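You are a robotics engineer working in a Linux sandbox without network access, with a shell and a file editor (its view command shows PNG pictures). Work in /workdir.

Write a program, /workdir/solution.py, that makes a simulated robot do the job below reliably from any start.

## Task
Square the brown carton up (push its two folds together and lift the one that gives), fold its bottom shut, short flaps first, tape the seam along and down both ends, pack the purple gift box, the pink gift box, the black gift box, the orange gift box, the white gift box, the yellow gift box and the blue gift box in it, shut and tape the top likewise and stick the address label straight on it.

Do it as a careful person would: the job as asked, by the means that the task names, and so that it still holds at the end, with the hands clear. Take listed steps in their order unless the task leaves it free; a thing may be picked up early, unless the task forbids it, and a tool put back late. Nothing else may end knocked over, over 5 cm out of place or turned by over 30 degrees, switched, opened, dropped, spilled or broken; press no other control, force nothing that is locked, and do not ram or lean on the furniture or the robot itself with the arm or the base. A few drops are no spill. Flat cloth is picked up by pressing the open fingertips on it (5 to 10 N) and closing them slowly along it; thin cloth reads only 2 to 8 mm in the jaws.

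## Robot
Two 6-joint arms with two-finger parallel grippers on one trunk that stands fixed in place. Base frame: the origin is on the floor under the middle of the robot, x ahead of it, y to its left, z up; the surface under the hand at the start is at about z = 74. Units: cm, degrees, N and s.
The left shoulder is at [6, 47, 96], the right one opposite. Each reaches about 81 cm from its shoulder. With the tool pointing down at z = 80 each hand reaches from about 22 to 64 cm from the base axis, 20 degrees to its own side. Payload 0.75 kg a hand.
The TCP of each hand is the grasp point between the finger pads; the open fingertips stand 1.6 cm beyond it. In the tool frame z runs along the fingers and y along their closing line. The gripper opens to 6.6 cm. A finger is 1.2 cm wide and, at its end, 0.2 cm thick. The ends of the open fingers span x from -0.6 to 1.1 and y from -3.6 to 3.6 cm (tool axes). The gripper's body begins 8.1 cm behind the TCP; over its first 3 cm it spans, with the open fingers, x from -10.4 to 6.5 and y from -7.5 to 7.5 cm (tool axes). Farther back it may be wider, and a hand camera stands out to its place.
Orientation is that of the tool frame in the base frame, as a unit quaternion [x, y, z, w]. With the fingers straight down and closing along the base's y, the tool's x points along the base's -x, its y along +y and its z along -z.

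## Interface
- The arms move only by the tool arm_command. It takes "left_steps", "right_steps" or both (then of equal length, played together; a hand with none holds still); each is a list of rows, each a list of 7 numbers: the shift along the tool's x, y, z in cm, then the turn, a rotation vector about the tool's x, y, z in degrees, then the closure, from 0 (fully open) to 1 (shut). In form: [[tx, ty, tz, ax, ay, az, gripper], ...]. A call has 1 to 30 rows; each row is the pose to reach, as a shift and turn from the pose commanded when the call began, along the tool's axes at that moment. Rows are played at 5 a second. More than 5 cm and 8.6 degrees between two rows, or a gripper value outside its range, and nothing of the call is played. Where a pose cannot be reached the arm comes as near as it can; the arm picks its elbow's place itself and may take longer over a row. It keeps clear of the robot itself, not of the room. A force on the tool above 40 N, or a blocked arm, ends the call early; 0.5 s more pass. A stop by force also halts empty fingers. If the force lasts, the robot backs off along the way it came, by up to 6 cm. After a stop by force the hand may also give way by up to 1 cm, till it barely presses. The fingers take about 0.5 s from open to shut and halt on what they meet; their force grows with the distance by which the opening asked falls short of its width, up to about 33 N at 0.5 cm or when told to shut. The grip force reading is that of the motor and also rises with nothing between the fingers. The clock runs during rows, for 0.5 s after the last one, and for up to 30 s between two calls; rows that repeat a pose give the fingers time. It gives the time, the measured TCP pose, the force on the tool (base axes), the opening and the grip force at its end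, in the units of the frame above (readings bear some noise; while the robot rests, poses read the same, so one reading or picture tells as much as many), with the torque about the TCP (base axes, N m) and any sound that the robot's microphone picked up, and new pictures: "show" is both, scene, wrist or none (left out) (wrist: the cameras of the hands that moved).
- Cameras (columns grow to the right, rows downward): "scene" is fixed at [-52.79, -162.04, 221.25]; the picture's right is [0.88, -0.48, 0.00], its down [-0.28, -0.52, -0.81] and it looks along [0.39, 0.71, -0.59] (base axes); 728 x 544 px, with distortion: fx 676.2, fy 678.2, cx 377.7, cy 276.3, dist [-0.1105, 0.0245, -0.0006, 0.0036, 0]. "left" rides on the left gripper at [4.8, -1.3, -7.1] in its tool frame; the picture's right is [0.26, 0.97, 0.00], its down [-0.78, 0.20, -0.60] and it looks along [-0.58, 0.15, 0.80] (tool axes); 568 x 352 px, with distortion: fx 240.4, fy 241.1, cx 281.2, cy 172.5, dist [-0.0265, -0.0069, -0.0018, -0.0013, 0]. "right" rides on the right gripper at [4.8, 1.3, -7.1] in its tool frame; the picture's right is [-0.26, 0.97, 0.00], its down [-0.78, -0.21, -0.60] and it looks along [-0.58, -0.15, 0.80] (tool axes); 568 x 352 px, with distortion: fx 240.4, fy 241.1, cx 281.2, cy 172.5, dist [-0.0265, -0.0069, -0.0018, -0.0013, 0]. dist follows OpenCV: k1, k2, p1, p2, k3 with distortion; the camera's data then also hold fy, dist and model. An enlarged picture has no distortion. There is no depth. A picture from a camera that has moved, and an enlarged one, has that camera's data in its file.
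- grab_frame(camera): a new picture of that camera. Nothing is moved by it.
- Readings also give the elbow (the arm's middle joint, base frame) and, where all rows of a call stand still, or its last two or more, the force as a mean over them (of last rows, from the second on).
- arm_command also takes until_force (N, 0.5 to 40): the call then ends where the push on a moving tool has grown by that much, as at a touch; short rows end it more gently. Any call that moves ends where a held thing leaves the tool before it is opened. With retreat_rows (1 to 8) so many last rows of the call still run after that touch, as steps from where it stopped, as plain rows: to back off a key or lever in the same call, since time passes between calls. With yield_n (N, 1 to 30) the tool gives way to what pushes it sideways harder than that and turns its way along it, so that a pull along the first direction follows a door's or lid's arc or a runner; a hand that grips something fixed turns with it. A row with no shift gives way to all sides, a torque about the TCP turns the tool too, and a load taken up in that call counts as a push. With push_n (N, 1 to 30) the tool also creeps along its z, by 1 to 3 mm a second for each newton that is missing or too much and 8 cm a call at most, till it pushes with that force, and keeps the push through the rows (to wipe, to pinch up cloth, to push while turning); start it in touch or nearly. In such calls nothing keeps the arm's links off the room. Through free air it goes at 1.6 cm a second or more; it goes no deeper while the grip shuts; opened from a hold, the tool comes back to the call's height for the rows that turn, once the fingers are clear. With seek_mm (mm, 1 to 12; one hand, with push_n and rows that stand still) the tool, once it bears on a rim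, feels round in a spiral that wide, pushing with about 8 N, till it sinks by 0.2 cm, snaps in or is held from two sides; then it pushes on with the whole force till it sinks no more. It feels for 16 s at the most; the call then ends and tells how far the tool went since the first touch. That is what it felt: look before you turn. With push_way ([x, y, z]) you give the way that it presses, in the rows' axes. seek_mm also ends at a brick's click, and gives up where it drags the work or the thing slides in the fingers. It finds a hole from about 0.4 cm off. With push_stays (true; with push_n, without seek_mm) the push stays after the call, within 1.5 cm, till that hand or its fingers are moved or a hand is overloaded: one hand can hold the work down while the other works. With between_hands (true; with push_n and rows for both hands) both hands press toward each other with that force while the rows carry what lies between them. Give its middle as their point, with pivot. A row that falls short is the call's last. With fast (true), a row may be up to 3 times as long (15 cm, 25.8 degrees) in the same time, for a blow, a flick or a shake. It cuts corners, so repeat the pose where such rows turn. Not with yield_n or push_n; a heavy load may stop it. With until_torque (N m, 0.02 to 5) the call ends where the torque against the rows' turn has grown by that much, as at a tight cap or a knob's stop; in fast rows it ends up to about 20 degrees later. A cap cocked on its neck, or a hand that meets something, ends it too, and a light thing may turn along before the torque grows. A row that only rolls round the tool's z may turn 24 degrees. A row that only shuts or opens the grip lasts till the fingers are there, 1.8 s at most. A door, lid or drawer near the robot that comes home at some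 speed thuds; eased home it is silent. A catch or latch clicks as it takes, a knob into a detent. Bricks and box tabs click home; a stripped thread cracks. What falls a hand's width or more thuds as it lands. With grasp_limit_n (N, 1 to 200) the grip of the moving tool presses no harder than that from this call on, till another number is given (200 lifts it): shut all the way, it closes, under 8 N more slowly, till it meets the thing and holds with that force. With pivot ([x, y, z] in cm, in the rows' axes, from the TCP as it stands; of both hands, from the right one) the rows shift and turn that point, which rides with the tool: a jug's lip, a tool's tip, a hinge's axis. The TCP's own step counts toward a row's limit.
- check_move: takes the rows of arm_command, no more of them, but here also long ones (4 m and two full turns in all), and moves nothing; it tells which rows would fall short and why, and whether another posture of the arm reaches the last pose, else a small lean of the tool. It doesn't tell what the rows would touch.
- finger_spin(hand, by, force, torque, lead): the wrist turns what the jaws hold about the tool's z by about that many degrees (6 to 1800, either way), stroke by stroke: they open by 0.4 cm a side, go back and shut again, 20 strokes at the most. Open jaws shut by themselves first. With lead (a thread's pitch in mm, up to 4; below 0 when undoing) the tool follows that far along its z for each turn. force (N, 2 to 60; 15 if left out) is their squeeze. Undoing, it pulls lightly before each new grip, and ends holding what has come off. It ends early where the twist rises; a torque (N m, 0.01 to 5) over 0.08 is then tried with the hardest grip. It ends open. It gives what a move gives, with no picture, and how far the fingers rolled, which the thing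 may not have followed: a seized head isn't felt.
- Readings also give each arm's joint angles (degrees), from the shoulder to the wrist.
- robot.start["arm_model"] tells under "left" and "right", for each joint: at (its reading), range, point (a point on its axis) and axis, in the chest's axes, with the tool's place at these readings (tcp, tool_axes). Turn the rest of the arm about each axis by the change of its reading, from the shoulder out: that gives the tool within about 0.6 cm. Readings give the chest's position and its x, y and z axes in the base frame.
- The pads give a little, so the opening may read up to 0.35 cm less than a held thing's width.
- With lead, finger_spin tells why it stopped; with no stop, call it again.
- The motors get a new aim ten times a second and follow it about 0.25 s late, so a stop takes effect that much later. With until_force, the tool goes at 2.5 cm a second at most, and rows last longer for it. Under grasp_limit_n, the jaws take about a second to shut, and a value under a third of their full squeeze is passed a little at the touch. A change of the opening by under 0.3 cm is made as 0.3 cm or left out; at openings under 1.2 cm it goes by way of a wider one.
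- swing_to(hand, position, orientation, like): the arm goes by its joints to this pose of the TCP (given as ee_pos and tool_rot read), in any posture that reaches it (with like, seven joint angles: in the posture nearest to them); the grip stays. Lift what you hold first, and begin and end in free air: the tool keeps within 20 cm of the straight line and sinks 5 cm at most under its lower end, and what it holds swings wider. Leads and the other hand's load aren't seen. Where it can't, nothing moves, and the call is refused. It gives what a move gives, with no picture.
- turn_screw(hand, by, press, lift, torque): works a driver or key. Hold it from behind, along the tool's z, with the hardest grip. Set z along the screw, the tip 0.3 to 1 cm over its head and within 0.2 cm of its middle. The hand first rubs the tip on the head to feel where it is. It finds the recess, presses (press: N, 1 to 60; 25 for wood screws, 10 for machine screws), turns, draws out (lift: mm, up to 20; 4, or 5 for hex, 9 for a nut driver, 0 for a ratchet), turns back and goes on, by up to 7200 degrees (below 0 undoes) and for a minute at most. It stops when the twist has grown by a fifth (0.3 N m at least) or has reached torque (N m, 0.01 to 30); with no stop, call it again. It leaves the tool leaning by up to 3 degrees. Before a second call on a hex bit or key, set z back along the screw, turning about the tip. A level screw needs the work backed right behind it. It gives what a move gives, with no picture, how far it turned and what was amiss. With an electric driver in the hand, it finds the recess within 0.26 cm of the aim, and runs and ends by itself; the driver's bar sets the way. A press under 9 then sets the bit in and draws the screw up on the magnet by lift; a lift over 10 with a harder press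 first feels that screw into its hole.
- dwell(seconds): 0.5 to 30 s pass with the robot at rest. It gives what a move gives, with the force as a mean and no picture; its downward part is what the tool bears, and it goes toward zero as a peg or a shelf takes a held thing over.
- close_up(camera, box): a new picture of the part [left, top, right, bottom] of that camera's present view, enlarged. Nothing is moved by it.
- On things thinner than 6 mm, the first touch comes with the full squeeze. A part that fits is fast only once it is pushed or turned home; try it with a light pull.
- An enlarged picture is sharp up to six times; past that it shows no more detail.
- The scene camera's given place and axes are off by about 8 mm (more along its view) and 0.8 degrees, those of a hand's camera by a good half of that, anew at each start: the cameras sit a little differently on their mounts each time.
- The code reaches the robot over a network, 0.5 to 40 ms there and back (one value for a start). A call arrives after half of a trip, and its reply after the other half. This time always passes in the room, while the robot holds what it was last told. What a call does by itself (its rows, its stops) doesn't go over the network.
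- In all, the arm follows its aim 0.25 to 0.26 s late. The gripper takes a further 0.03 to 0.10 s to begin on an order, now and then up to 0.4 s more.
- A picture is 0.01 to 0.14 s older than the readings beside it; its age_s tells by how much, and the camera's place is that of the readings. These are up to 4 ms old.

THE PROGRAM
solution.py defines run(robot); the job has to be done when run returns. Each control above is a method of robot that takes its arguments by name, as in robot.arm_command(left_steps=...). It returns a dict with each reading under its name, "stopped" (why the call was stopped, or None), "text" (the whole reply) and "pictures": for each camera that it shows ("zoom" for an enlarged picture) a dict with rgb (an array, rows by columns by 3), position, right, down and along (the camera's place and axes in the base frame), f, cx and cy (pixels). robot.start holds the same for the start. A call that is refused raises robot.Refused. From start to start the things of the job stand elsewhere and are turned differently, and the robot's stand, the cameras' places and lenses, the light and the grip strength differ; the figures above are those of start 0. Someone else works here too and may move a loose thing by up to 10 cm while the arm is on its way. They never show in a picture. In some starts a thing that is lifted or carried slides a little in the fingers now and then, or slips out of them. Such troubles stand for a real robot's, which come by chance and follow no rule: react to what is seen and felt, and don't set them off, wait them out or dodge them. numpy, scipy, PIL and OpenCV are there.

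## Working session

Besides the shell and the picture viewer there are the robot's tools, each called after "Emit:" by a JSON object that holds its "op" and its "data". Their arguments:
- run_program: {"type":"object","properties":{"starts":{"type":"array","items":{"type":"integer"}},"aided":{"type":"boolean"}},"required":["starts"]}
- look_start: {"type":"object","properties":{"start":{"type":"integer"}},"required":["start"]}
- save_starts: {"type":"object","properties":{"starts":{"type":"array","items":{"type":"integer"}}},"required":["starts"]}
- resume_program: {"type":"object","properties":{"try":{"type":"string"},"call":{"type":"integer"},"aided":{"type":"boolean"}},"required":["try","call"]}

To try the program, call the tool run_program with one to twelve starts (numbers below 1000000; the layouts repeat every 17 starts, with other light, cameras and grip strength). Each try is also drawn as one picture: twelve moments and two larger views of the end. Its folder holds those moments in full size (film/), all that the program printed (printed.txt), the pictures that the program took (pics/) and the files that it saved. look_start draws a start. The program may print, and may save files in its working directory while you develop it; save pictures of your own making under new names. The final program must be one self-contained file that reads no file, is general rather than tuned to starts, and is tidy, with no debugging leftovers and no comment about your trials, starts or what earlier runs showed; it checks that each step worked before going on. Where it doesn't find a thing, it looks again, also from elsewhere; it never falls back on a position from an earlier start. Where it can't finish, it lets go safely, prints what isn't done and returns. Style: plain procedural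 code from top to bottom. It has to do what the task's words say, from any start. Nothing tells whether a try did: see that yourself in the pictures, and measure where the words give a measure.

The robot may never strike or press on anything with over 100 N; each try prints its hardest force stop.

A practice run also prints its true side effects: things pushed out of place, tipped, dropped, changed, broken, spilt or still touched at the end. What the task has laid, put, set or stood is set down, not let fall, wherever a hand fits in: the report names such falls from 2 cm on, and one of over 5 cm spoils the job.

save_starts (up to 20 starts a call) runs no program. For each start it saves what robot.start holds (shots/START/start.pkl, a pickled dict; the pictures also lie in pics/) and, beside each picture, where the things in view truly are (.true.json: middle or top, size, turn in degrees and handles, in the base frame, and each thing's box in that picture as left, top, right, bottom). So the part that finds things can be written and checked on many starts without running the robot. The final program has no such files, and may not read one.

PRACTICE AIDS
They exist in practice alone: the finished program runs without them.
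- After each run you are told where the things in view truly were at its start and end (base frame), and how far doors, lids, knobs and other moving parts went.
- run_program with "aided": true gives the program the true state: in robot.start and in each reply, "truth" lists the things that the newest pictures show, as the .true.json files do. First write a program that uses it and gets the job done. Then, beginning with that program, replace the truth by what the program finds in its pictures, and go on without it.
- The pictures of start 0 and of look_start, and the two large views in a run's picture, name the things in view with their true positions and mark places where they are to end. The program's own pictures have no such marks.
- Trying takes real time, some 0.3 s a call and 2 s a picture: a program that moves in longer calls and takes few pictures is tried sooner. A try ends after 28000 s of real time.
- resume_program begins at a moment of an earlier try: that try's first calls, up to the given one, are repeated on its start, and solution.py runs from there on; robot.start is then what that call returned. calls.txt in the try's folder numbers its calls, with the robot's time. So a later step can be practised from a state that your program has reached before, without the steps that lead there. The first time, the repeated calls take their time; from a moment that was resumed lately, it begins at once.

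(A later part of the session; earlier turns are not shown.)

View /workdir/w/m.png

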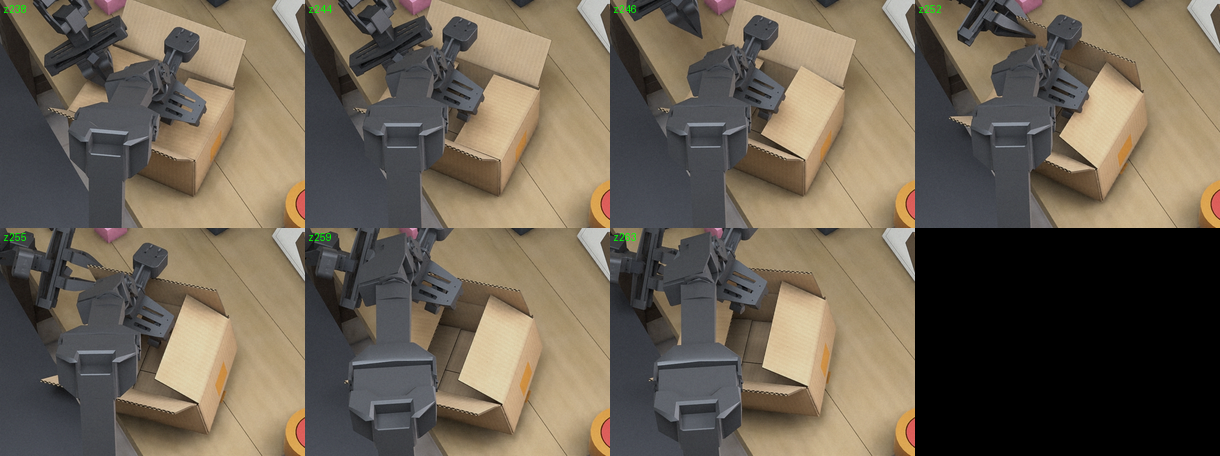

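```bash
cd /workdir && cat src/base.py src/motion.py
```

```text
import numpy as np
import cv2
from scipy.spatial.transform import Rotation

HANDS = ("left", "right")
UP = np.array([0.0, 0.0, 1.0])
TABLE = 74.0
UPPER_ARM, FOREARM, HAND_LENGTH, ELBOW_OFFSET = 30.6, 30.0, 20.0, 11.27
JOINT_LOW = np.array([-175.0, -104.0, 2.0, -175.0, -105.0, -175.0])
JOINT_HIGH = np.array([175.0, 70.0, 178.0, 175.0, 126.0, 175.0])
SHOULDER = {"left": np.array([6.0, 47.0, 96.0]), "right": np.array([6.0, -47.0, 96.0])}
SIDE = {"left": 1.0, "right": -1.0}


def vec(*values):
    return np.array(values, float)


def unit(v):
    v = np.asarray(v, float)
    return v / np.linalg.norm(v)


def turn(axis, degrees):
    return Rotation.from_rotvec(unit(axis) * np.radians(degrees)).as_matrix()


def pose(position, axes=None):
    T = np.eye(4)
    T[:3, 3] = position
    if axes is not None:
        T[:3, :3] = axes
    return T


def inv(T):
    return pose(-T[:3, :3].T @ T[:3, 3], T[:3, :3].T)


def apply(T, points):
    return np.asarray(points, float) @ T[:3, :3].T + T[:3, 3]


def rotvec(R):
    return np.degrees(Rotation.from_matrix(R).as_rotvec())


def from_rotvec(v):
    return Rotation.from_rotvec(np.radians(v)).as_matrix()


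def tool_axes(along, closing):
    """Tool frame with the fingers along `along`, closing as near to `closing` as can be."""
    z = unit(along)
    y = unit(np.asarray(closing, float) - z * np.dot(closing, z))
    return np.column_stack([np.cross(y, z), y, z])


def heading(degrees):
    return vec(np.cos(np.radians(degrees)), np.sin(np.radians(degrees)), 0.0)


def wrap(degrees, period=360.0):
    return (degrees + period / 2) % period - period / 2


def blend(A, B, t):
    return pose(A[:3, 3] + t * (B[:3, 3] - A[:3, 3]),
                A[:3, :3] @ from_rotvec(t * rotvec(A[:3, :3].T @ B[:3, :3])))


def rot_y(d):
    c, s = np.cos(np.radians(d)), np.sin(np.radians(d))
    return np.array([[c, 0, s], [0, 1, 0], [-s, 0, c]])


def rot_z(d):
    c, s = np.cos(np.radians(d)), np.sin(np.radians(d))
    return np.array([[c, -s, 0], [s, c, 0], [0, 0, 1]])


def arm_frames(hand, q):
    """Elbow, wrist and tool pose for the six joint angles."""
    s = SIDE[hand]
    waist = rot_z(-s * q[0])
    elbow = SHOULDER[hand] + waist @ rot_y(q[1] + ELBOW_OFFSET) @ UP * UPPER_ARM
    fore = waist @ rot_y(q[1] + q[2])
    wrist = elbow + fore @ UP * FOREARM
    axes = fore @ rot_z(-s * q[3]) @ rot_y(q[4]) @ rot_z(-s * q[5])
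    return elbow, wrist, pose(wrist + axes[:, 2] * HAND_LENGTH, axes)


def arm_postures(hand, T):
    """Both wrist postures (elbow up) that give this tool pose, each with its margin to the joint limits."""
    s = SIDE[hand]
    w = T[:3, 3] - T[:3, 2] * HAND_LENGTH - SHOULDER[hand]
    reach = np.linalg.norm(w)
    cosine = (reach ** 2 - UPPER_ARM ** 2 - FOREARM ** 2) / (2 * UPPER_ARM * FOREARM)
    if abs(cosine) > 1:
        return []
    bend = np.arccos(cosine)
    upper = np.degrees(np.arctan2(np.hypot(w[0], w[1]), w[2])
                       - np.arctan2(FOREARM * np.sin(bend), UPPER_ARM + FOREARM * cosine))
    q = [-s * np.degrees(np.arctan2(w[1], w[0])), upper - ELBOW_OFFSET, np.degrees(bend) + ELBOW_OFFSET]
    M = (rot_z(-s * q[0]) @ rot_y(q[1] + q[2])).T @ T[:3, :3]
    pitch = np.degrees(np.arccos(np.clip(M[2, 2], -1, 1)))
    first, last = np.degrees(np.arctan2(M[1, 2], M[0, 2])), np.degrees(np.arctan2(M[2, 1], -M[2, 0]))
    out = []
    for a, b, c in ((first, pitch, last), (wrap(first + 180), -pitch, wrap(last + 180))):
        full = np.array(q + [-s * a, b, -s * c])
        margin = min((full - JOINT_LOW).min(), (JOINT_HIGH - full).min(), np.degrees(bend) - 10)
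        out.append((full, margin))
    return out


# ---------------------------------------------------------------- arms

FRICTION = vec(0.12, 0.35, 0.37, 0.12, 0.16, 0.23)
SAG_GAIN = vec(0.0, 0.155, 0.08, 0.8, 0.4, 1.0)
SAG_BIAS = vec(0.0, 0.15, 0.0, 0.0, 0.0, 0.0)
GIVE = vec(1.0, 0.3, 0.45, 3.0, 1.5, 3.0)
TIP = vec(0.25, 0.0, 1.6)
STATE = {}


class Trouble(Exception):
    """A step cannot be done or did not work."""


def joint_lines(hand, q):
    """The six joint axes, a point on each, and the tool pose."""
    elbow, wrist, T = arm_frames(hand, q)
    s = SIDE[hand]
    waist = rot_z(-s * q[0])
    fore = waist @ rot_y(q[1] + q[2])
    axes = np.array([-s * UP, waist[:, 1], waist[:, 1], -s * fore[:, 2],
                     (fore @ rot_z(-s * q[3]))[:, 1], -s * T[:3, 2]])
    return axes, np.array([SHOULDER[hand], SHOULDER[hand], elbow, wrist, wrist, wrist]), T


def torques(axes, points, place, force):
    return (np.cross((place - points) / 100, force) * axes).sum(1)


def lead(hand, q, slack, press):
    """By how much the joints' aim must lead them, against weight, friction and what the tool presses on."""
    axes, points, T = joint_lines(hand, q)
    weight = np.zeros(6)
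    for kg, centre, joints in ((0.8, 0.3 * points[1] + 0.7 * points[2], 2), (0.75, 0.4 * points[2] + 0.6 * points[3], 3),
                               (0.9, apply(T, (-1, 0, -13)), 6)):
        weight[:joints] += torques(axes, points, centre, -9.81 * kg * UP)[:joints]
    sag = SAG_BIAS + SAG_GAIN * weight
    friction = FRICTION + vec(0, 0.53 * abs(sag[1]), 0, 0, 0, 0)
    loads = [load for load in (STATE[hand]["load"], press) if load is not None]
    return friction * slack - sag + GIVE * sum(torques(axes, points, apply(T, p), f) for p, f in loads)


def at(hand):
    """The tool's pose as read."""
    reply = STATE["reply"]
    return pose(reply[hand + "_ee_pos"], Rotation.from_quat(reply[hand + "_tool_rot"]).as_matrix())


def joints(hand):
    return np.delete(STATE["reply"][hand + "_joint angles"], 2)


def opening(hand):
    return STATE["reply"][hand + "_grip_width"]


def goal(hand):
    return STATE[hand]["goal"]


def shifted(T, shift):
    return pose(T[:3, 3] + shift, T[:3, :3])


def lag(hand, point=TIP):
    return apply(at(hand), point) - apply(goal(hand), point)


def put(point, place, axes):
    """The tool pose with these axes that brings this point of the tool to that place."""
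    return pose(np.asarray(place, float) - axes @ np.asarray(point, float), axes)


def lean(direction, degrees):
    return -UP * np.cos(np.radians(degrees)) + unit(direction) * np.sin(np.radians(degrees))


def posture(hand, T, near):
    """The joint angles for this pose that lie nearest to `near`, and their margin to the limits."""
    postures = arm_postures(hand, T)
    if not postures:
        return near, -99.0
    return min(postures, key=lambda p: np.abs(p[0] - near).sum())


def call(name, **arguments):
    reply = getattr(STATE["robot"], name)(**arguments)
    if "left_ee_pos" in reply:
        STATE["reply"] = reply
    return reply


def begin(robot):
    STATE.update(robot=robot, reply=robot.start)
    for hand in HANDS:
        STATE[hand] = dict(q=joints(hand), grip=0.0, load=None, slack=np.zeros(6), goal=at(hand), aim=at(hand))


def swing(hand, T, like=None):
    """Goes by the joints to this pose; it also puts the known aim in step with the robot's."""
    arm = STATE[hand]
    q, margin = posture(hand, T, arm["q"] if like is None else like)
    if margin < -3:
        raise Trouble("the %s hand cannot reach %s" % (hand, T[:3, 3].round()))
    slack = np.clip((q - joints(hand)) / 0.5, -1, 1)
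    aimed = q + lead(hand, q, slack, None)
    aim = arm_frames(hand, aimed)[2]
    reply = call("swing_to", hand=hand, position=aim[:3, 3].tolist(), like=np.insert(aimed, 2, 0.0).tolist(),
                 orientation=Rotation.from_matrix(aim[:3, :3]).as_quat().tolist())
    arm.update(goal=T, q=q, slack=slack, aim=aim)
    return not reply["stopped"]


def steps_needed(starts, ends, cm, degrees):
    steps = [inv(A) @ B for A, B in zip(starts, ends)]
    longest = max(max(np.linalg.norm(s[:3, 3]) / cm, np.linalg.norm(rotvec(s[:3, :3])) / degrees) for s in steps)
    return max(1, int(np.ceil(longest - 1e-6)))


def next_row(hand, last, T, press):
    q, margin = posture(hand, T, last["q"])
    if margin < -3:
        raise Trouble("the %s hand cannot reach %s" % (hand, T[:3, 3].round()))
    slack = np.clip(last["slack"] + (q - last["q"]) / 0.15, -1, 1)
    return dict(goal=T, q=q, slack=slack, aim=arm_frames(hand, q + lead(hand, q, slack, press))[2])


def plan_rows(ways, cm, degrees, press):
    """Cuts the hands' ways into short rows that are played together."""
    rows = [{hand: STATE[hand] for hand in ways}]
    for k in range(max(len(way) for way in ways.values())):
        starts = {hand: rows[-1][hand]["goal"] for hand in ways}
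        ends = {hand: way[min(k, len(way) - 1)] for hand, way in ways.items()}
        count = steps_needed(starts.values(), ends.values(), cm, degrees)
        for i in range(count):
            last, row = rows[-1], {}
            for hand in ways:
                pressing = press[hand][k] if isinstance(press.get(hand), list) else press.get(hand)
                row[hand] = next_row(hand, last[hand], blend(starts[hand], ends[hand], (i + 1) / count), pressing)
            parts = steps_needed([last[hand]["aim"] for hand in ways], [row[hand]["aim"] for hand in ways], 4.8, 8.3)
            rows += [{hand: dict(row[hand], aim=blend(last[hand]["aim"], row[hand]["aim"], (j + 1) / parts)) for hand in ways}
                     for j in range(parts)]
    return rows[1:]


def move(left=None, right=None, cm=3.0, degrees=6.5, press=None, hold=0, **options):
    """Takes the hands through poses in straight lines. `press` gives, by hand, a point of the tool and its force."""
    ways = {hand: way if isinstance(way, list) else [way] for hand, way in zip(HANDS, (left, right)) if way is not None}
    rows = plan_rows(ways, cm, degrees, press or {})
    rows += rows[-1:] * hold
    for first in range(0, len(rows), 30):
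        part, steps = rows[first:first + 30], {}
        for hand in ways:
            relative = [inv(STATE[hand]["aim"]) @ row[hand]["aim"] for row in part]
            steps[hand + "_steps"] = [[*T[:3, 3].tolist(), *rotvec(T[:3, :3]).tolist(), STATE[hand]["grip"]] for T in relative]
        reply = call("arm_command", **steps, **options)
        for hand in ways:
            STATE[hand].update(part[-1][hand])
        if reply["stopped"]:
            print("stopped:", reply["stopped"])
            for hand in ways:
                swing(hand, at(hand), joints(hand))
            return False
    return True


def fingers(hand, closure, rows=3, **options):
    STATE[hand]["grip"] = closure
    call("arm_command", **{hand + "_steps": [[0, 0, 0, 0, 0, 0, closure]] * rows}, **options)


def best_posture(hand, way):
    """The posture at the first pose from which the whole way goes best, and the least margin on that way."""
    best = None, -99.0
    for first, margin in arm_postures(hand, way[0]):
        q = first
        for A, B in zip(way, way[1:]):
            step = inv(A) @ B
            count = 1 + int(max(np.linalg.norm(step[:3, 3]) / 3, np.linalg.norm(rotvec(step[:3, :3])) / 6))
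            for i in range(count):
                new, room = posture(hand, blend(A, B, (i + 1) / count), q)
                margin, q = min(margin, room, 40 - np.abs(new - q).max()), new
        if margin > best[1]:
            best = first, margin
    return best
```

```bash
cd /workdir && cat src/dev.py w/fl.py w/gun.py w/act.py w/act2.py w/act3.py w/dry.py mk.sh lp.sh pm.sh
```

```text
import pickle, os, glob, copy
from PIL import Image
np.set_printoptions(precision=2, suppress=True, linewidth=200)
DEV = dict(n=0, log=[])
_call = call

def call(name, **arguments):
    reply = _call(name, **arguments)
    DEV["n"] += 1
    if reply.get("truth"): DEV["truth"] = reply["truth"]
    return reply

_move = move
def move(*a, **k):
    ok = _move(*a, **k)
    r = STATE["reply"]
    for h in HANDS:
        if k.get(h) is not None and ok:
            s = STATE[h]
            DEV["log"].append((h, s["q"], posture(h, s["aim"], s["q"])[0], posture(h, at(h), s["q"])[0], s["slack"], r[h + "_wrist_force"], r[h + "_ft_torque"], DEV["n"], s["load"]))
    return ok

def show(h, tag=""):
    r = STATE["reply"]; T = at(h); A = goal(h)
    print(DEV["n"], tag, h[0], "pos", T[:3, 3].round(1), "lag", lag(h).round(1), "rot", rotvec(T[:3, :3] @ A[:3, :3].T).round(1), "F", np.round(r[h + "_wrist_force"]), "w", r[h + "_grip_width"], "q", joints(h).round().astype(int))

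def dproject(p, X):
    d = np.atleast_2d(X) - p["position"]
    z = d @ p["along"]
    x, y = d @ p["right"] / z, d @ p["down"] / z
    return np.column_stack([p["cx"] + p["f"] * x, p["cy"] + p.get("fy", p["f"]) * y])

def snap(cam, name=None, box=None):
    r = call("grab_frame", camera=cam) if box is None else call("close_up", camera=cam, box=[int(b) for b in box])
    p = next(iter(r["pictures"].values()))
    name = "%s%03d" % (name or cam[0], DEV["n"])
    Image.fromarray(p["rgb"]).save(name + ".png")
    pickle.dump(p | {"truth": r.get("truth"), "tools": {h: at(h) for h in HANDS}, "q": {h: joints(h) for h in HANDS}}, open(name + ".pkl", "wb"))
    return p

def dzoom(X, radius=25):
    p = DEV.get("scene") or STATE["robot"].start["pictures"]["scene"]
    u, v = dproject(p, X)[0]
    r = radius * p["f"] / np.linalg.norm(X - p["position"])
    return snap("scene", "z", [max(0, u - r * 1.33), max(0, v - r), min(727, u + r * 1.33), min(543, v + r)])

def things():
    t = DEV.get("truth") or STATE["robot"].start["truth"]
    return t["things"] if isinstance(t, dict) else t

def truth(name):
    return next((x for x in things() if x["name"] == name), None)

def angles(X=None, radius=25):
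    snap("scene") if X is None else dzoom(np.asarray(X, float), radius)
    short = lambda s: "".join(w[0] for w in s.replace("brown carton", "").replace("bottom", "B").replace("top", "T").replace("flap", "").replace("wall", "W").replace("red tape", "").split()) or "C"
    print("   ", DEV["n"], "; ".join("%s %s" % (short(x["name"]), "%d" % x["now"] if "now" in x else (x.get("centre", x.get("top")), x.get("yaw"), x.get("tilt"))) for x in sorted(things(), key=lambda x: x["name"]) if "carton" in x["name"] or "tape" in x["name"]))

def checkpoint(**extra):
    keep = {k: v for k, v in STATE.items() if k != "robot"}
    keep["reply"] = {k: v for k, v in keep["reply"].items() if k != "pictures"}
    pickle.dump(dict(state=keep, n=DEV["n"], truth=DEV.get("truth"), scene=DEV.get("scene") or STATE["robot"].start["pictures"]["scene"], extra=extra), open("ck%d.pkl" % DEV["n"], "wb"))
    print("CHECKPOINT", DEV["n"])

def resume(robot, run, n):
    c = pickle.load(open(glob.glob("/workdir/runs/%03d_*/ck%d.pkl" % (run, n))[0], "rb"))
    if "state" in c: STATE.update(c["state"])
    else:
        STATE["reply"] = c["last"]
        for h in HANDS: STATE[h] = dict(q=c["q"][h], grip=c["grip"][h], load=None, slack=c["slack"][h], goal=c["goal"][h], aim=c["aim"][h])
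    STATE["robot"] = robot
    DEV.update(n=c["n"], scene=c["scene"], truth=c.get("truth"))
    return c["extra"]

def run(robot):
    try:
        trial(robot)
    except (Trouble, robot.Refused) as e:
        print("TROUBLE", DEV["n"], e)
    pickle.dump(DEV["log"], open("log.pkl", "wb"))
    print(" " * 1500)

def choose(hand, ways, enough=20):
    """The first of these ways that the arm follows with room to spare, else the best; with its first posture."""
    best = None, None, -3.0
    for way in ways:
        q, margin = best_posture(hand, way)
        if margin > best[2]:
            best = way, q, margin
        if margin >= enough:
            break
    if best[0] is None:
        raise Trouble("the %s hand cannot reach" % hand)
    print("   choose", hand, best[1].round(), round(best[2]))
    return best[:2]

def flap_tips(hinge, n, angles_, r):
    return [hinge + r * (UP * np.cos(a) + n * np.sin(a)) + 0.5 * (UP * np.sin(a) - n * np.cos(a)) for a in np.radians(angles_)]

def carton_now():
    c = truth("brown carton"); v = heading(c["yaw"] + 90)
    return vec(*c["centre"][:2], 92.9) + 8.6 * v, heading(c["yaw"] + 180), v

ROLLER = vec(14.15, -5.1, 0.0)
GRIP = vec(-7.5, -1.69, 0.0)

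def gun_in_tool(droop, pivot=(0, 0, -0.3), along=GRIP[0]):
    return pose(pivot, rot_y(droop) @ np.diag([-1.0, 1.0, -1.0])) @ pose(-vec(along, GRIP[1], 0))

def gun_pose(roller, d, psi):
    """Gun pose with the roller's centre there, travelling along d, the handle psi degrees over d."""
    x = -(d * np.cos(np.radians(psi)) + UP * np.sin(np.radians(psi)))
    z = np.cross(UP, d)
    return put(ROLLER, roller, np.column_stack([x, np.cross(z, x), z]))

def gun(tag, X=None, radius=22, cams=()):
    dzoom(apply(at("right"), (0, 0, 6)) if X is None else X, radius)
    for cam in (None,) + tuple(cams):
        if cam: snap(cam)
        g = truth("red tape gun")
        extra = [x for x in things() if "tape" in x["name"] and "gun" not in x["name"]]
        if extra: print(extra)
        if g:
            I = inv(at("right")); c = apply(I, g["centre"]); hd = apply(I, g["handles"][0])
            print("   ", tag, DEV["n"], cam, "tilt", g.get("tilt"), "yaw", g["yaw"], "centre", g["centre"], "handle", g["handles"][0], "in tool", c.round(1), hd.round(1), "droop", round(np.degrees(np.arctan2(c[2] - hd[2], hd[0] - c[0]))), "w", opening("right"))

HALF = vec(12.15, 8.7, 5.05)
FLAP = 8.6

def rot_x(d):
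    return turn((1, 0, 0), d)

def gun_grip(G, pitch, droop):
    """The tool's pose on the handle of the gun that lay at G and is raised about its nose by `pitch`."""
    nose = pose((15.3, 0, -2.9))
    return G @ nose @ pose((0, 0, 0), rot_y(pitch)) @ inv(nose) @ inv(gun_in_tool(droop, (0.25, 0, 1.4)))

def squeeze_ways(C0, C1, squeeze, beta, rho0):
    R = C1[:3, :3] @ C0[:3, :3].T
    ways = {}
    for h in HANDS:
        s = SIDE[h]
        rho = rot_x(rho0) @ UP
        axes = tool_axes(s * np.cos(np.radians(beta)) * vec(1, 0, 0) - np.sin(np.radians(beta)) * rho, np.cross(rho, (s, 0, 0)))
        hold = lambda gap: put(TIP, vec(-s * (HALF[0] + 0.5 + gap), 0, 0), axes)
        way = [shifted(C0 @ hold(4), 10 * UP), C0 @ hold(2), C0 @ hold(-squeeze)]
        for t in np.linspace(0, 1, 10):
            C = blend(C0, C1, t)
            low = apply(C, [(0, y, z) for y in (-8.9, 8.9) for z in (-13.7, 5.2)])[:, 2].min()
            way.append(shifted(C, (TABLE + 2 - low) * UP) @ hold(-squeeze))
        way += [C1 @ hold(-squeeze), C1 @ hold(2), shifted(C1 @ hold(4), 10 * UP)]
        ways[h] = way
    return ways

def home(h):
    return pose(vec(27, 33 * SIDE[h], 108), tool_axes(-UP, vec(0, 1, 0)))

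def yaw_of(T):
    return np.degrees(np.arctan2(T[1, 0], T[0, 0]))

def roll_ways(h, C0, C1, turn_by, rho0, flip, spot, tilt=28, squeeze=0.8):
    n = SIDE[h] * vec(1, 0, 0)
    axes = rot_x(rho0) @ tool_axes(lean(n, tilt), flip * n)
    hold = lambda gap: put(vec(0.25, flip * 0.2, 1.6), spot - n * (HALF[0] + 0.3 + gap), axes)
    way = [shifted(C0 @ hold(3), 10 * UP), C0 @ hold(2), C0 @ hold(-squeeze)]
    for t in np.linspace(0, 1, 10):
        C = pose(C0[:3, 3] + t * (C1[:3, 3] - C0[:3, 3]), rot_z(t * wrap(yaw_of(C1) - yaw_of(C0))) @ C0[:3, :3] @ rot_x(turn_by * t))
        low = apply(C, [(0, y, z) for y in (-8.9, 8.9) for z in (-13.7, 5.2)])[:, 2].min()
        way.append(shifted(C, (TABLE + 2 - low) * UP) @ hold(-squeeze))
    return way + [C1 @ hold(-squeeze), C1 @ hold(2), shifted(C1 @ hold(3), 10 * UP)]

def tip_over(C0, C1, turn_by=-90, rho0=50):
    ways, qs = {}, {}
    for h in HANDS:
        ways[h], qs[h] = choose(h, [roll_ways(h, C0, C1, turn_by, rho0, flip, vec(0, -5.3, 0.3)) for flip in (1, -1)])
    for h in HANDS:
        STATE[h]["grip"] = 1.0
        swing(h, home(h)); swing(h, ways[h][0], qs[h])
    L, R = ways["left"], ways["right"]
    for a, b in ((1, 2), (2, 3), (3, 4), (4, 8), (8, 13), (13, 14), (14, 16)):
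        move(left=L[a:b], right=R[a:b], cm=1.0 if a in (2, 13) else 2.0, degrees=4, hold=2 * (a == 1))
        if a > 2:
            dzoom(C0[:3, 3], 25); print(a, [(t["name"][13:], t.get("centre", t.get("top")), t.get("axis")) for t in things() if t["name"] in ("brown carton right wall", "brown carton left wall", "brown carton inside")], [np.round(STATE["reply"][h + "_wrist_force"]).tolist() for h in HANDS])

def stand_way(h, L, C1, foot, roll, slant=25, dip=12, along=4.5):
    """L: the lying carton, z away from the flaps that are to go up, y down. C1: where it is to stand, z up."""
    s = SIDE[h]
    x, away = L[:3, 0], L[:3, 2]
    spot = apply(L, (-s * along, -8.6, -11.2))
    R = tool_axes(away * np.cos(np.radians(slant)) + s * x * np.sin(np.radians(slant)), roll * UP)
    G = inv(L) @ pose(spot, R)
    L1 = C1 @ pose((0, 0, 0), rot_x(180))
    first = pose(spot, turn(x, -dip) @ R)
    over = pose(L1[:3, 3], turn(L1[:3, 0], -11) @ L1[:3, :3])
    end = pose((L1 @ G)[:3, 3], (over @ G)[:3, :3])
    way = [shifted(first, -R[:, 2] * 7 + UP * 12), shifted(first, -R[:, 2] * 7), first]
    for t in np.linspace(0, 1, 7):
        B = blend(first, end, t)
        tilt = np.radians(dip + t * (101 - dip) - 8 + np.array([-4, 0, 4]))
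        way.append(pose((*B[:2, 3], TABLE + 2 + (17.2 * np.cos(tilt) + (11.5 + foot) * np.sin(tilt)).max()), B[:3, :3]))
    return way + [shifted(L1 @ G, -0.3 * UP)]

def stand_up(L, C1, foot, h):
    way, q = choose(h, [stand_way(h, L, C1, foot, roll, slant) for slant in (25, 40, 10) for roll in (1, -1)])
    STATE[h]["grip"] = 0.0
    swing(h, home(h)); swing(h, way[0], q); move(**{h: way[1]}); move(**{h: way[2]}, cm=1.5)
    fingers(h, 1, 6, grasp_limit_n=20); show(h)
    for part in (way[3:7], way[7:10], way[10:]):
        move(**{h: part}, cm=1.5, degrees=4); show(h); angles(C1[:3, 3], 30)
    fingers(h, 0.5, 4)
    move(**{h: shifted(goal(h), -goal(h)[:3, 2] * 4 + 7 * UP)})

def arc(C, n, angles_, r, along=0.0, side=1):
    """Tip places on a flap; n inward (carton axes); side=+1 pushes from outside, -1 from inside."""
    half, z = (12.15, 4.7) if n[0] else (8.7, 5.05)
    hinge = apply(C, vec(0, 0, z) - half * n + along * np.abs(n[[1, 0, 2]])); n = C[:3, :3] @ n
    return [hinge + r * (UP * np.cos(a) + n * np.sin(a)) + 0.5 * side * (UP * np.sin(a) - n * np.cos(a)) for a in np.radians(angles_)]


def pinch_way(C, n, end, angles_, flip, r=6.5, slant=25):
    """The hand on a long flap's end. n: inward, end: +-1 along the carton's x."""
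    hinge, out = vec(end * 10.4, 0, 5.05) - 8.7 * n, []
    for a in np.radians(angles_):
        up, normal = UP * np.cos(a) + n * np.sin(a), n * np.cos(a) - UP * np.sin(a)
        out.append(C @ pose(hinge + r * up, tool_axes(vec(-end, 0, 0) * np.cos(np.radians(slant)) - up * np.sin(np.radians(slant)), flip * normal)))
    back = shifted(out[0], -7 * out[0][:3, 2])
    return [shifted(back, 8 * UP), back] + out
"""Dry run of solution.py against an ideal robot (kinematics only)."""
import sys, os, pickle, numpy as np
sys.path.insert(0, "/workdir"); os.makedirs("/tmp/dry", exist_ok=True); os.chdir("/tmp/dry")
import solution as S
from scipy.spatial.transform import Rotation
class R:
    class Refused(Exception): pass
    def __init__(s, start):
        s.start = pickle.load(open("/workdir/shots/%d/start.pkl" % start, "rb"))
    def __getattr__(s, name):
        def f(**k):
            r = dict(S.STATE["reply"]); r["stopped"] = None; r["pictures"] = {"scene": s.start["pictures"]["scene"]}
            return r
        return f
S.at = lambda h: S.STATE[h]["goal"] if h in S.STATE and "goal" in S.STATE[h] else S.pose(S.STATE["reply"][h + "_ee_pos"], Rotation.from_quat(S.STATE["reply"][h + "_tool_rot"]).as_matrix())
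S.joints = lambda h: S.STATE[h]["q"] if h in S.STATE else np.delete(S.STATE["reply"][h + "_joint angles"], 2)
S.angles = lambda *a, **k: None
if len(sys.argv) > 2: exec(sys.argv[2])
S.snap = lambda *a, **k: None
S.gun = S.where = S.dzoom = lambda *a, **k: None; S.things = lambda: []
S.run(R(int(sys.argv[1]) if len(sys.argv) > 1 else 14))
#!/bin/bash
# usage: mk.sh files...
cat "$@" > /workdir/solution.py && python3 -m py_compile /workdir/solution.py && wc -l /workdir/solution.py
#!/bin/bash
d=$(ls -d /workdir/runs/* | tail -1); echo $d; cut -c1-${1:-260} $d/printed.txt | grep -v '^ *$'
#!/bin/bash
# usage: pm.sh cols scale names...   (mosaic from the last run)
d=$(ls -d /workdir/runs/* | tail -1); c=$1; s=$2; shift 2
rm -f /workdir/w/m.png; cd $d; python3 /workdir/w/mos.py $c $s $(for n in "$@"; do ls $n.png; done)
```

```bash
cd /workdir && cat w/e39.py w/e40.py w/e22.py
```

```text
def arc(C, n, angles_, r, along=0.0, side=1):
    """Tip places on a flap; n inward (carton axes); side=+1 pushes from outside, -1 from inside."""
    half, z = (12.15, 4.7) if n[0] else (8.7, 5.05)
    hinge = apply(C, vec(0, 0, z) - half * n + along * np.abs(n[[1, 0, 2]])); n = C[:3, :3] @ n
    return [hinge + r * (UP * np.cos(a) + n * np.sin(a)) + 0.5 * side * (UP * np.sin(a) - n * np.cos(a)) for a in np.radians(angles_)]

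def trial(robot):
    resume(robot, 66, 226)
    C = pose((35.1, -2.9, 79.23), rot_z(-56)); X, Y = vec(1, 0, 0), vec(0, 1, 0); x, y = C[:3, 0], C[:3, 1]
    W = {}
    A = np.arange(25, -86, -10)
    for h in HANDS:
        s = SIDE[h]
        def way(flip):
            w = [put(TIP, p, tool_axes(unit(lean(-s * y, 8) + 0.2 * x * (h == "left")), flip * x)) for p in arc(C, -s * Y, A, 6.5, -3.0, -1)]
            return [shifted(w[0], 7 * UP)] + w
        W[h], q = choose(h, [way(1), way(-1)]); STATE[h]["grip"] = 1.0
    for h in HANDS:
        W[h] = [shifted(T, 0) for T in W[h]]
    move(left=shifted(goal("left"), 8 * UP + 12 * y))
    # one after the other into the opening
    for h in HANDS:
        q = best_posture(h, W[h])[0]; swing(h, shifted(W[h][3], 7 * UP), q)
    L, R = W["left"], W["right"]
    move(left=L[2:], right=R[2:], cm=1.0); show("left"); show("right"); angles(C[:3, 3], 28)
    move(left=shifted(L[-1], 16 * UP), right=shifted(R[-1], 16 * UP)); angles(C[:3, 3], 28)
    checkpoint()
    A = np.arange(-20, 171, 10)
    for h in HANDS:
        s = SIDE[h]; n = s * x
        R0 = tool_axes(-UP, turn(UP, 45 * s) @ -x)
        w = [put(TIP, p, turn(np.cross(n, UP), np.interp(a, [0, 90, 165], [30, 20, -12 if h == "right" else 20])) @ R0) for a, p in zip(A, arc(C, s * X, np.minimum(A, 170 if h == "right" else 100), 6.0 if h == "right" else 5.0, 4.0))]
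        W[h], q = choose(h, [[shifted(w[0], 8 * UP)] + w]); swing(h, W[h][0], q)
    L, R = W["left"], W["right"]
    move(left=L[1:], right=R[1:], cm=1.0); show("left"); show("right"); angles(C[:3, 3], 28); call("dwell", seconds=10)
    move(right=R[11:][::-1] + [shifted(R[11], UP * 12 + x * 5)]); angles(C[:3, 3], 28)
    checkpoint()
    A = np.arange(-70, 101, 10)
    def way(flip):
        w = [put(TIP, p, tool_axes(lean(y, 46), flip * x)) for p in arc(C, Y, A, 6.5, -1.0)]
        return [shifted(w[0], -5 * y + 10 * UP), shifted(w[0], -5 * y)] + w
    R, q = choose("right", [way(-1), way(1)]); swing("right", shifted(R[0], 6 * UP), q)
    for a, b in ((0, 8), (8, 13), (13, 20)):
        move(right=R[a:b], cm=1.2); show("right"); angles(C[:3, 3], 28)
    checkpoint()

def trial(robot):
    resume(robot, 68, 233)
    C = pose((35.0, -3.1, 79.23), rot_z(-56)); X, Y = vec(1, 0, 0), vec(0, 1, 0); x, y = C[:3, 0], C[:3, 1]
    A = np.arange(-20, 101, 10)
    R0 = tool_axes(-UP, turn(UP, 45) @ -x)
    w = [put(TIP, p, turn(np.cross(x, UP), np.interp(a, [0, 90], [33, 30])) @ R0) for a, p in zip(A, arc(C, X, A, 5.5, 0.0))]
    L, q = choose("left", [[shifted(w[0], 8 * UP)] + w]); swing("left", L[0], q)
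    def way(flip):
        w = [put(TIP, p, tool_axes(unit(lean(-x, np.interp(a, [20, 100], [28, 0])) + y * 0.4), flip * x)) for a, p in zip(A, arc(C, -X, A, np.interp(0, [0], [6.8]), -2.0))]
        return [shifted(w[0], 8 * UP)] + w
    R, q = choose("right", [w for w in (way(1), way(-1)) if w[-1][:3, 0] @ y < 0]); swing("right", R[0], q)
    move(left=L[1:], right=R[1:], cm=1.0); show("left"); show("right"); angles(C[:3, 3], 20)
    G = put(TIP, apply(C, (0, -2, 4.3)), R[-1][:3, :3])
    for grip, u in ((0.75, 4.5), (0.5, 3.6), (0.25, 2.7), (0.0, 1.6)):
        STATE["right"]["grip"] = grip; move(right=shifted(G, u * x + 0.2 * UP))
    move(right=G, cm=0.5); angles(C[:3, 3], 20)
    move(left=shifted(goal("left"), 12 * UP - 4 * x), cm=1.5); show("right"); angles(C[:3, 3], 20)
    checkpoint()
    ways = [pinch_way(C, -Y, -1, np.linspace(-39, 70, 12), f, slant=15) for f in (1, -1)]
    L, q = choose("left", [w for w in ways if w[5][2, 0] < 0])
    STATE["left"]["grip"] = 0.3
    swing("left", shifted(L[0], 5 * UP), q); move(left=L[1]); move(left=L[2], cm=1.5); fingers("left", 1, 5, grasp_limit_n=200)
    for a, b in ((3, 8), (8, 14)):
        move(left=L[a:b], cm=1.2, degrees=4); show("left"); angles(C[:3, 3], 20)
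    call("dwell", seconds=4); fingers("right", 0.5); move(right=shifted(G, -G[:3, 2] * 14)); angles(C[:3, 3], 20); checkpoint()
    fingers("left", 0.8, 3); move(left=shifted(L[-1], -6 * x), cm=1); angles(C[:3, 3], 20)
    checkpoint()

def trial(robot):
    resume(robot, 37, 70)
    mid = vec(38.8, -5.5, 92.9); u = heading(85); v = heading(-5)
    C0 = pose(mid, rot_z(85)); C1 = pose(vec(37, -5, 92.9), rot_z(135))
    def pinch(roll):
        G = pose(mid - 8.6 * v + 6.5 * UP, tool_axes(lean(u, 35), roll * v))
        return [shifted(G, 7 * UP), G] + [blend(C0, C1, t) @ inv(C0) @ G for t in (0.33, 0.66, 1)]
    way, q = choose("right", [pinch(r) for r in (1, -1)])
    move(left=shifted(goal("left"), u * 12))
    STATE["right"]["grip"] = 0.0
    swing("right", way[0], q); move(right=way[1]); fingers("right", 1, 5); move(right=way[2:], cm=1.5, degrees=3); fingers("right", 0.5)
    move(right=shifted(way[-1], 8 * UP)); fingers("right", 1); angles(mid, 22)
    mid, u, v = carton_now()
    checkpoint()
    ways = {}
    A = np.arange(-20, 111, 10)
    for h in HANDS:
        s = SIDE[h]; n = -s * v
        toward = np.sign((SHOULDER[h] - mid) @ u) * u
        def fold(side, roll):
            R = tool_axes(unit(lean(n, 33) - toward * np.tan(np.radians(side))), turn(UP, roll) @ u)
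            W = [put(TIP, p, R) for p in flap_tips(mid - 8.55 * n, n, A, 6.0)]
            return [shifted(W[0], UP * 6)] + W
        ways[h], q = choose(h, [fold(side, roll) for side in (0, 15, 25) for roll in (0, 180)])
        swing(h, ways[h][0], q)
    L, R = ways["left"], ways["right"]
    for a, b in ((1, 6), (6, 10), (10, 13), (13, 15)):
        move(left=L[a:b], right=R[a:b], cm=1.0); show("left"); show("right"); angles(mid, 22)
    checkpoint()
    move(left=shifted(L[12], UP * 10 + v * 3), right=shifted(R[12], UP * 10 - v * 3)); angles(mid, 22)
    checkpoint()
```

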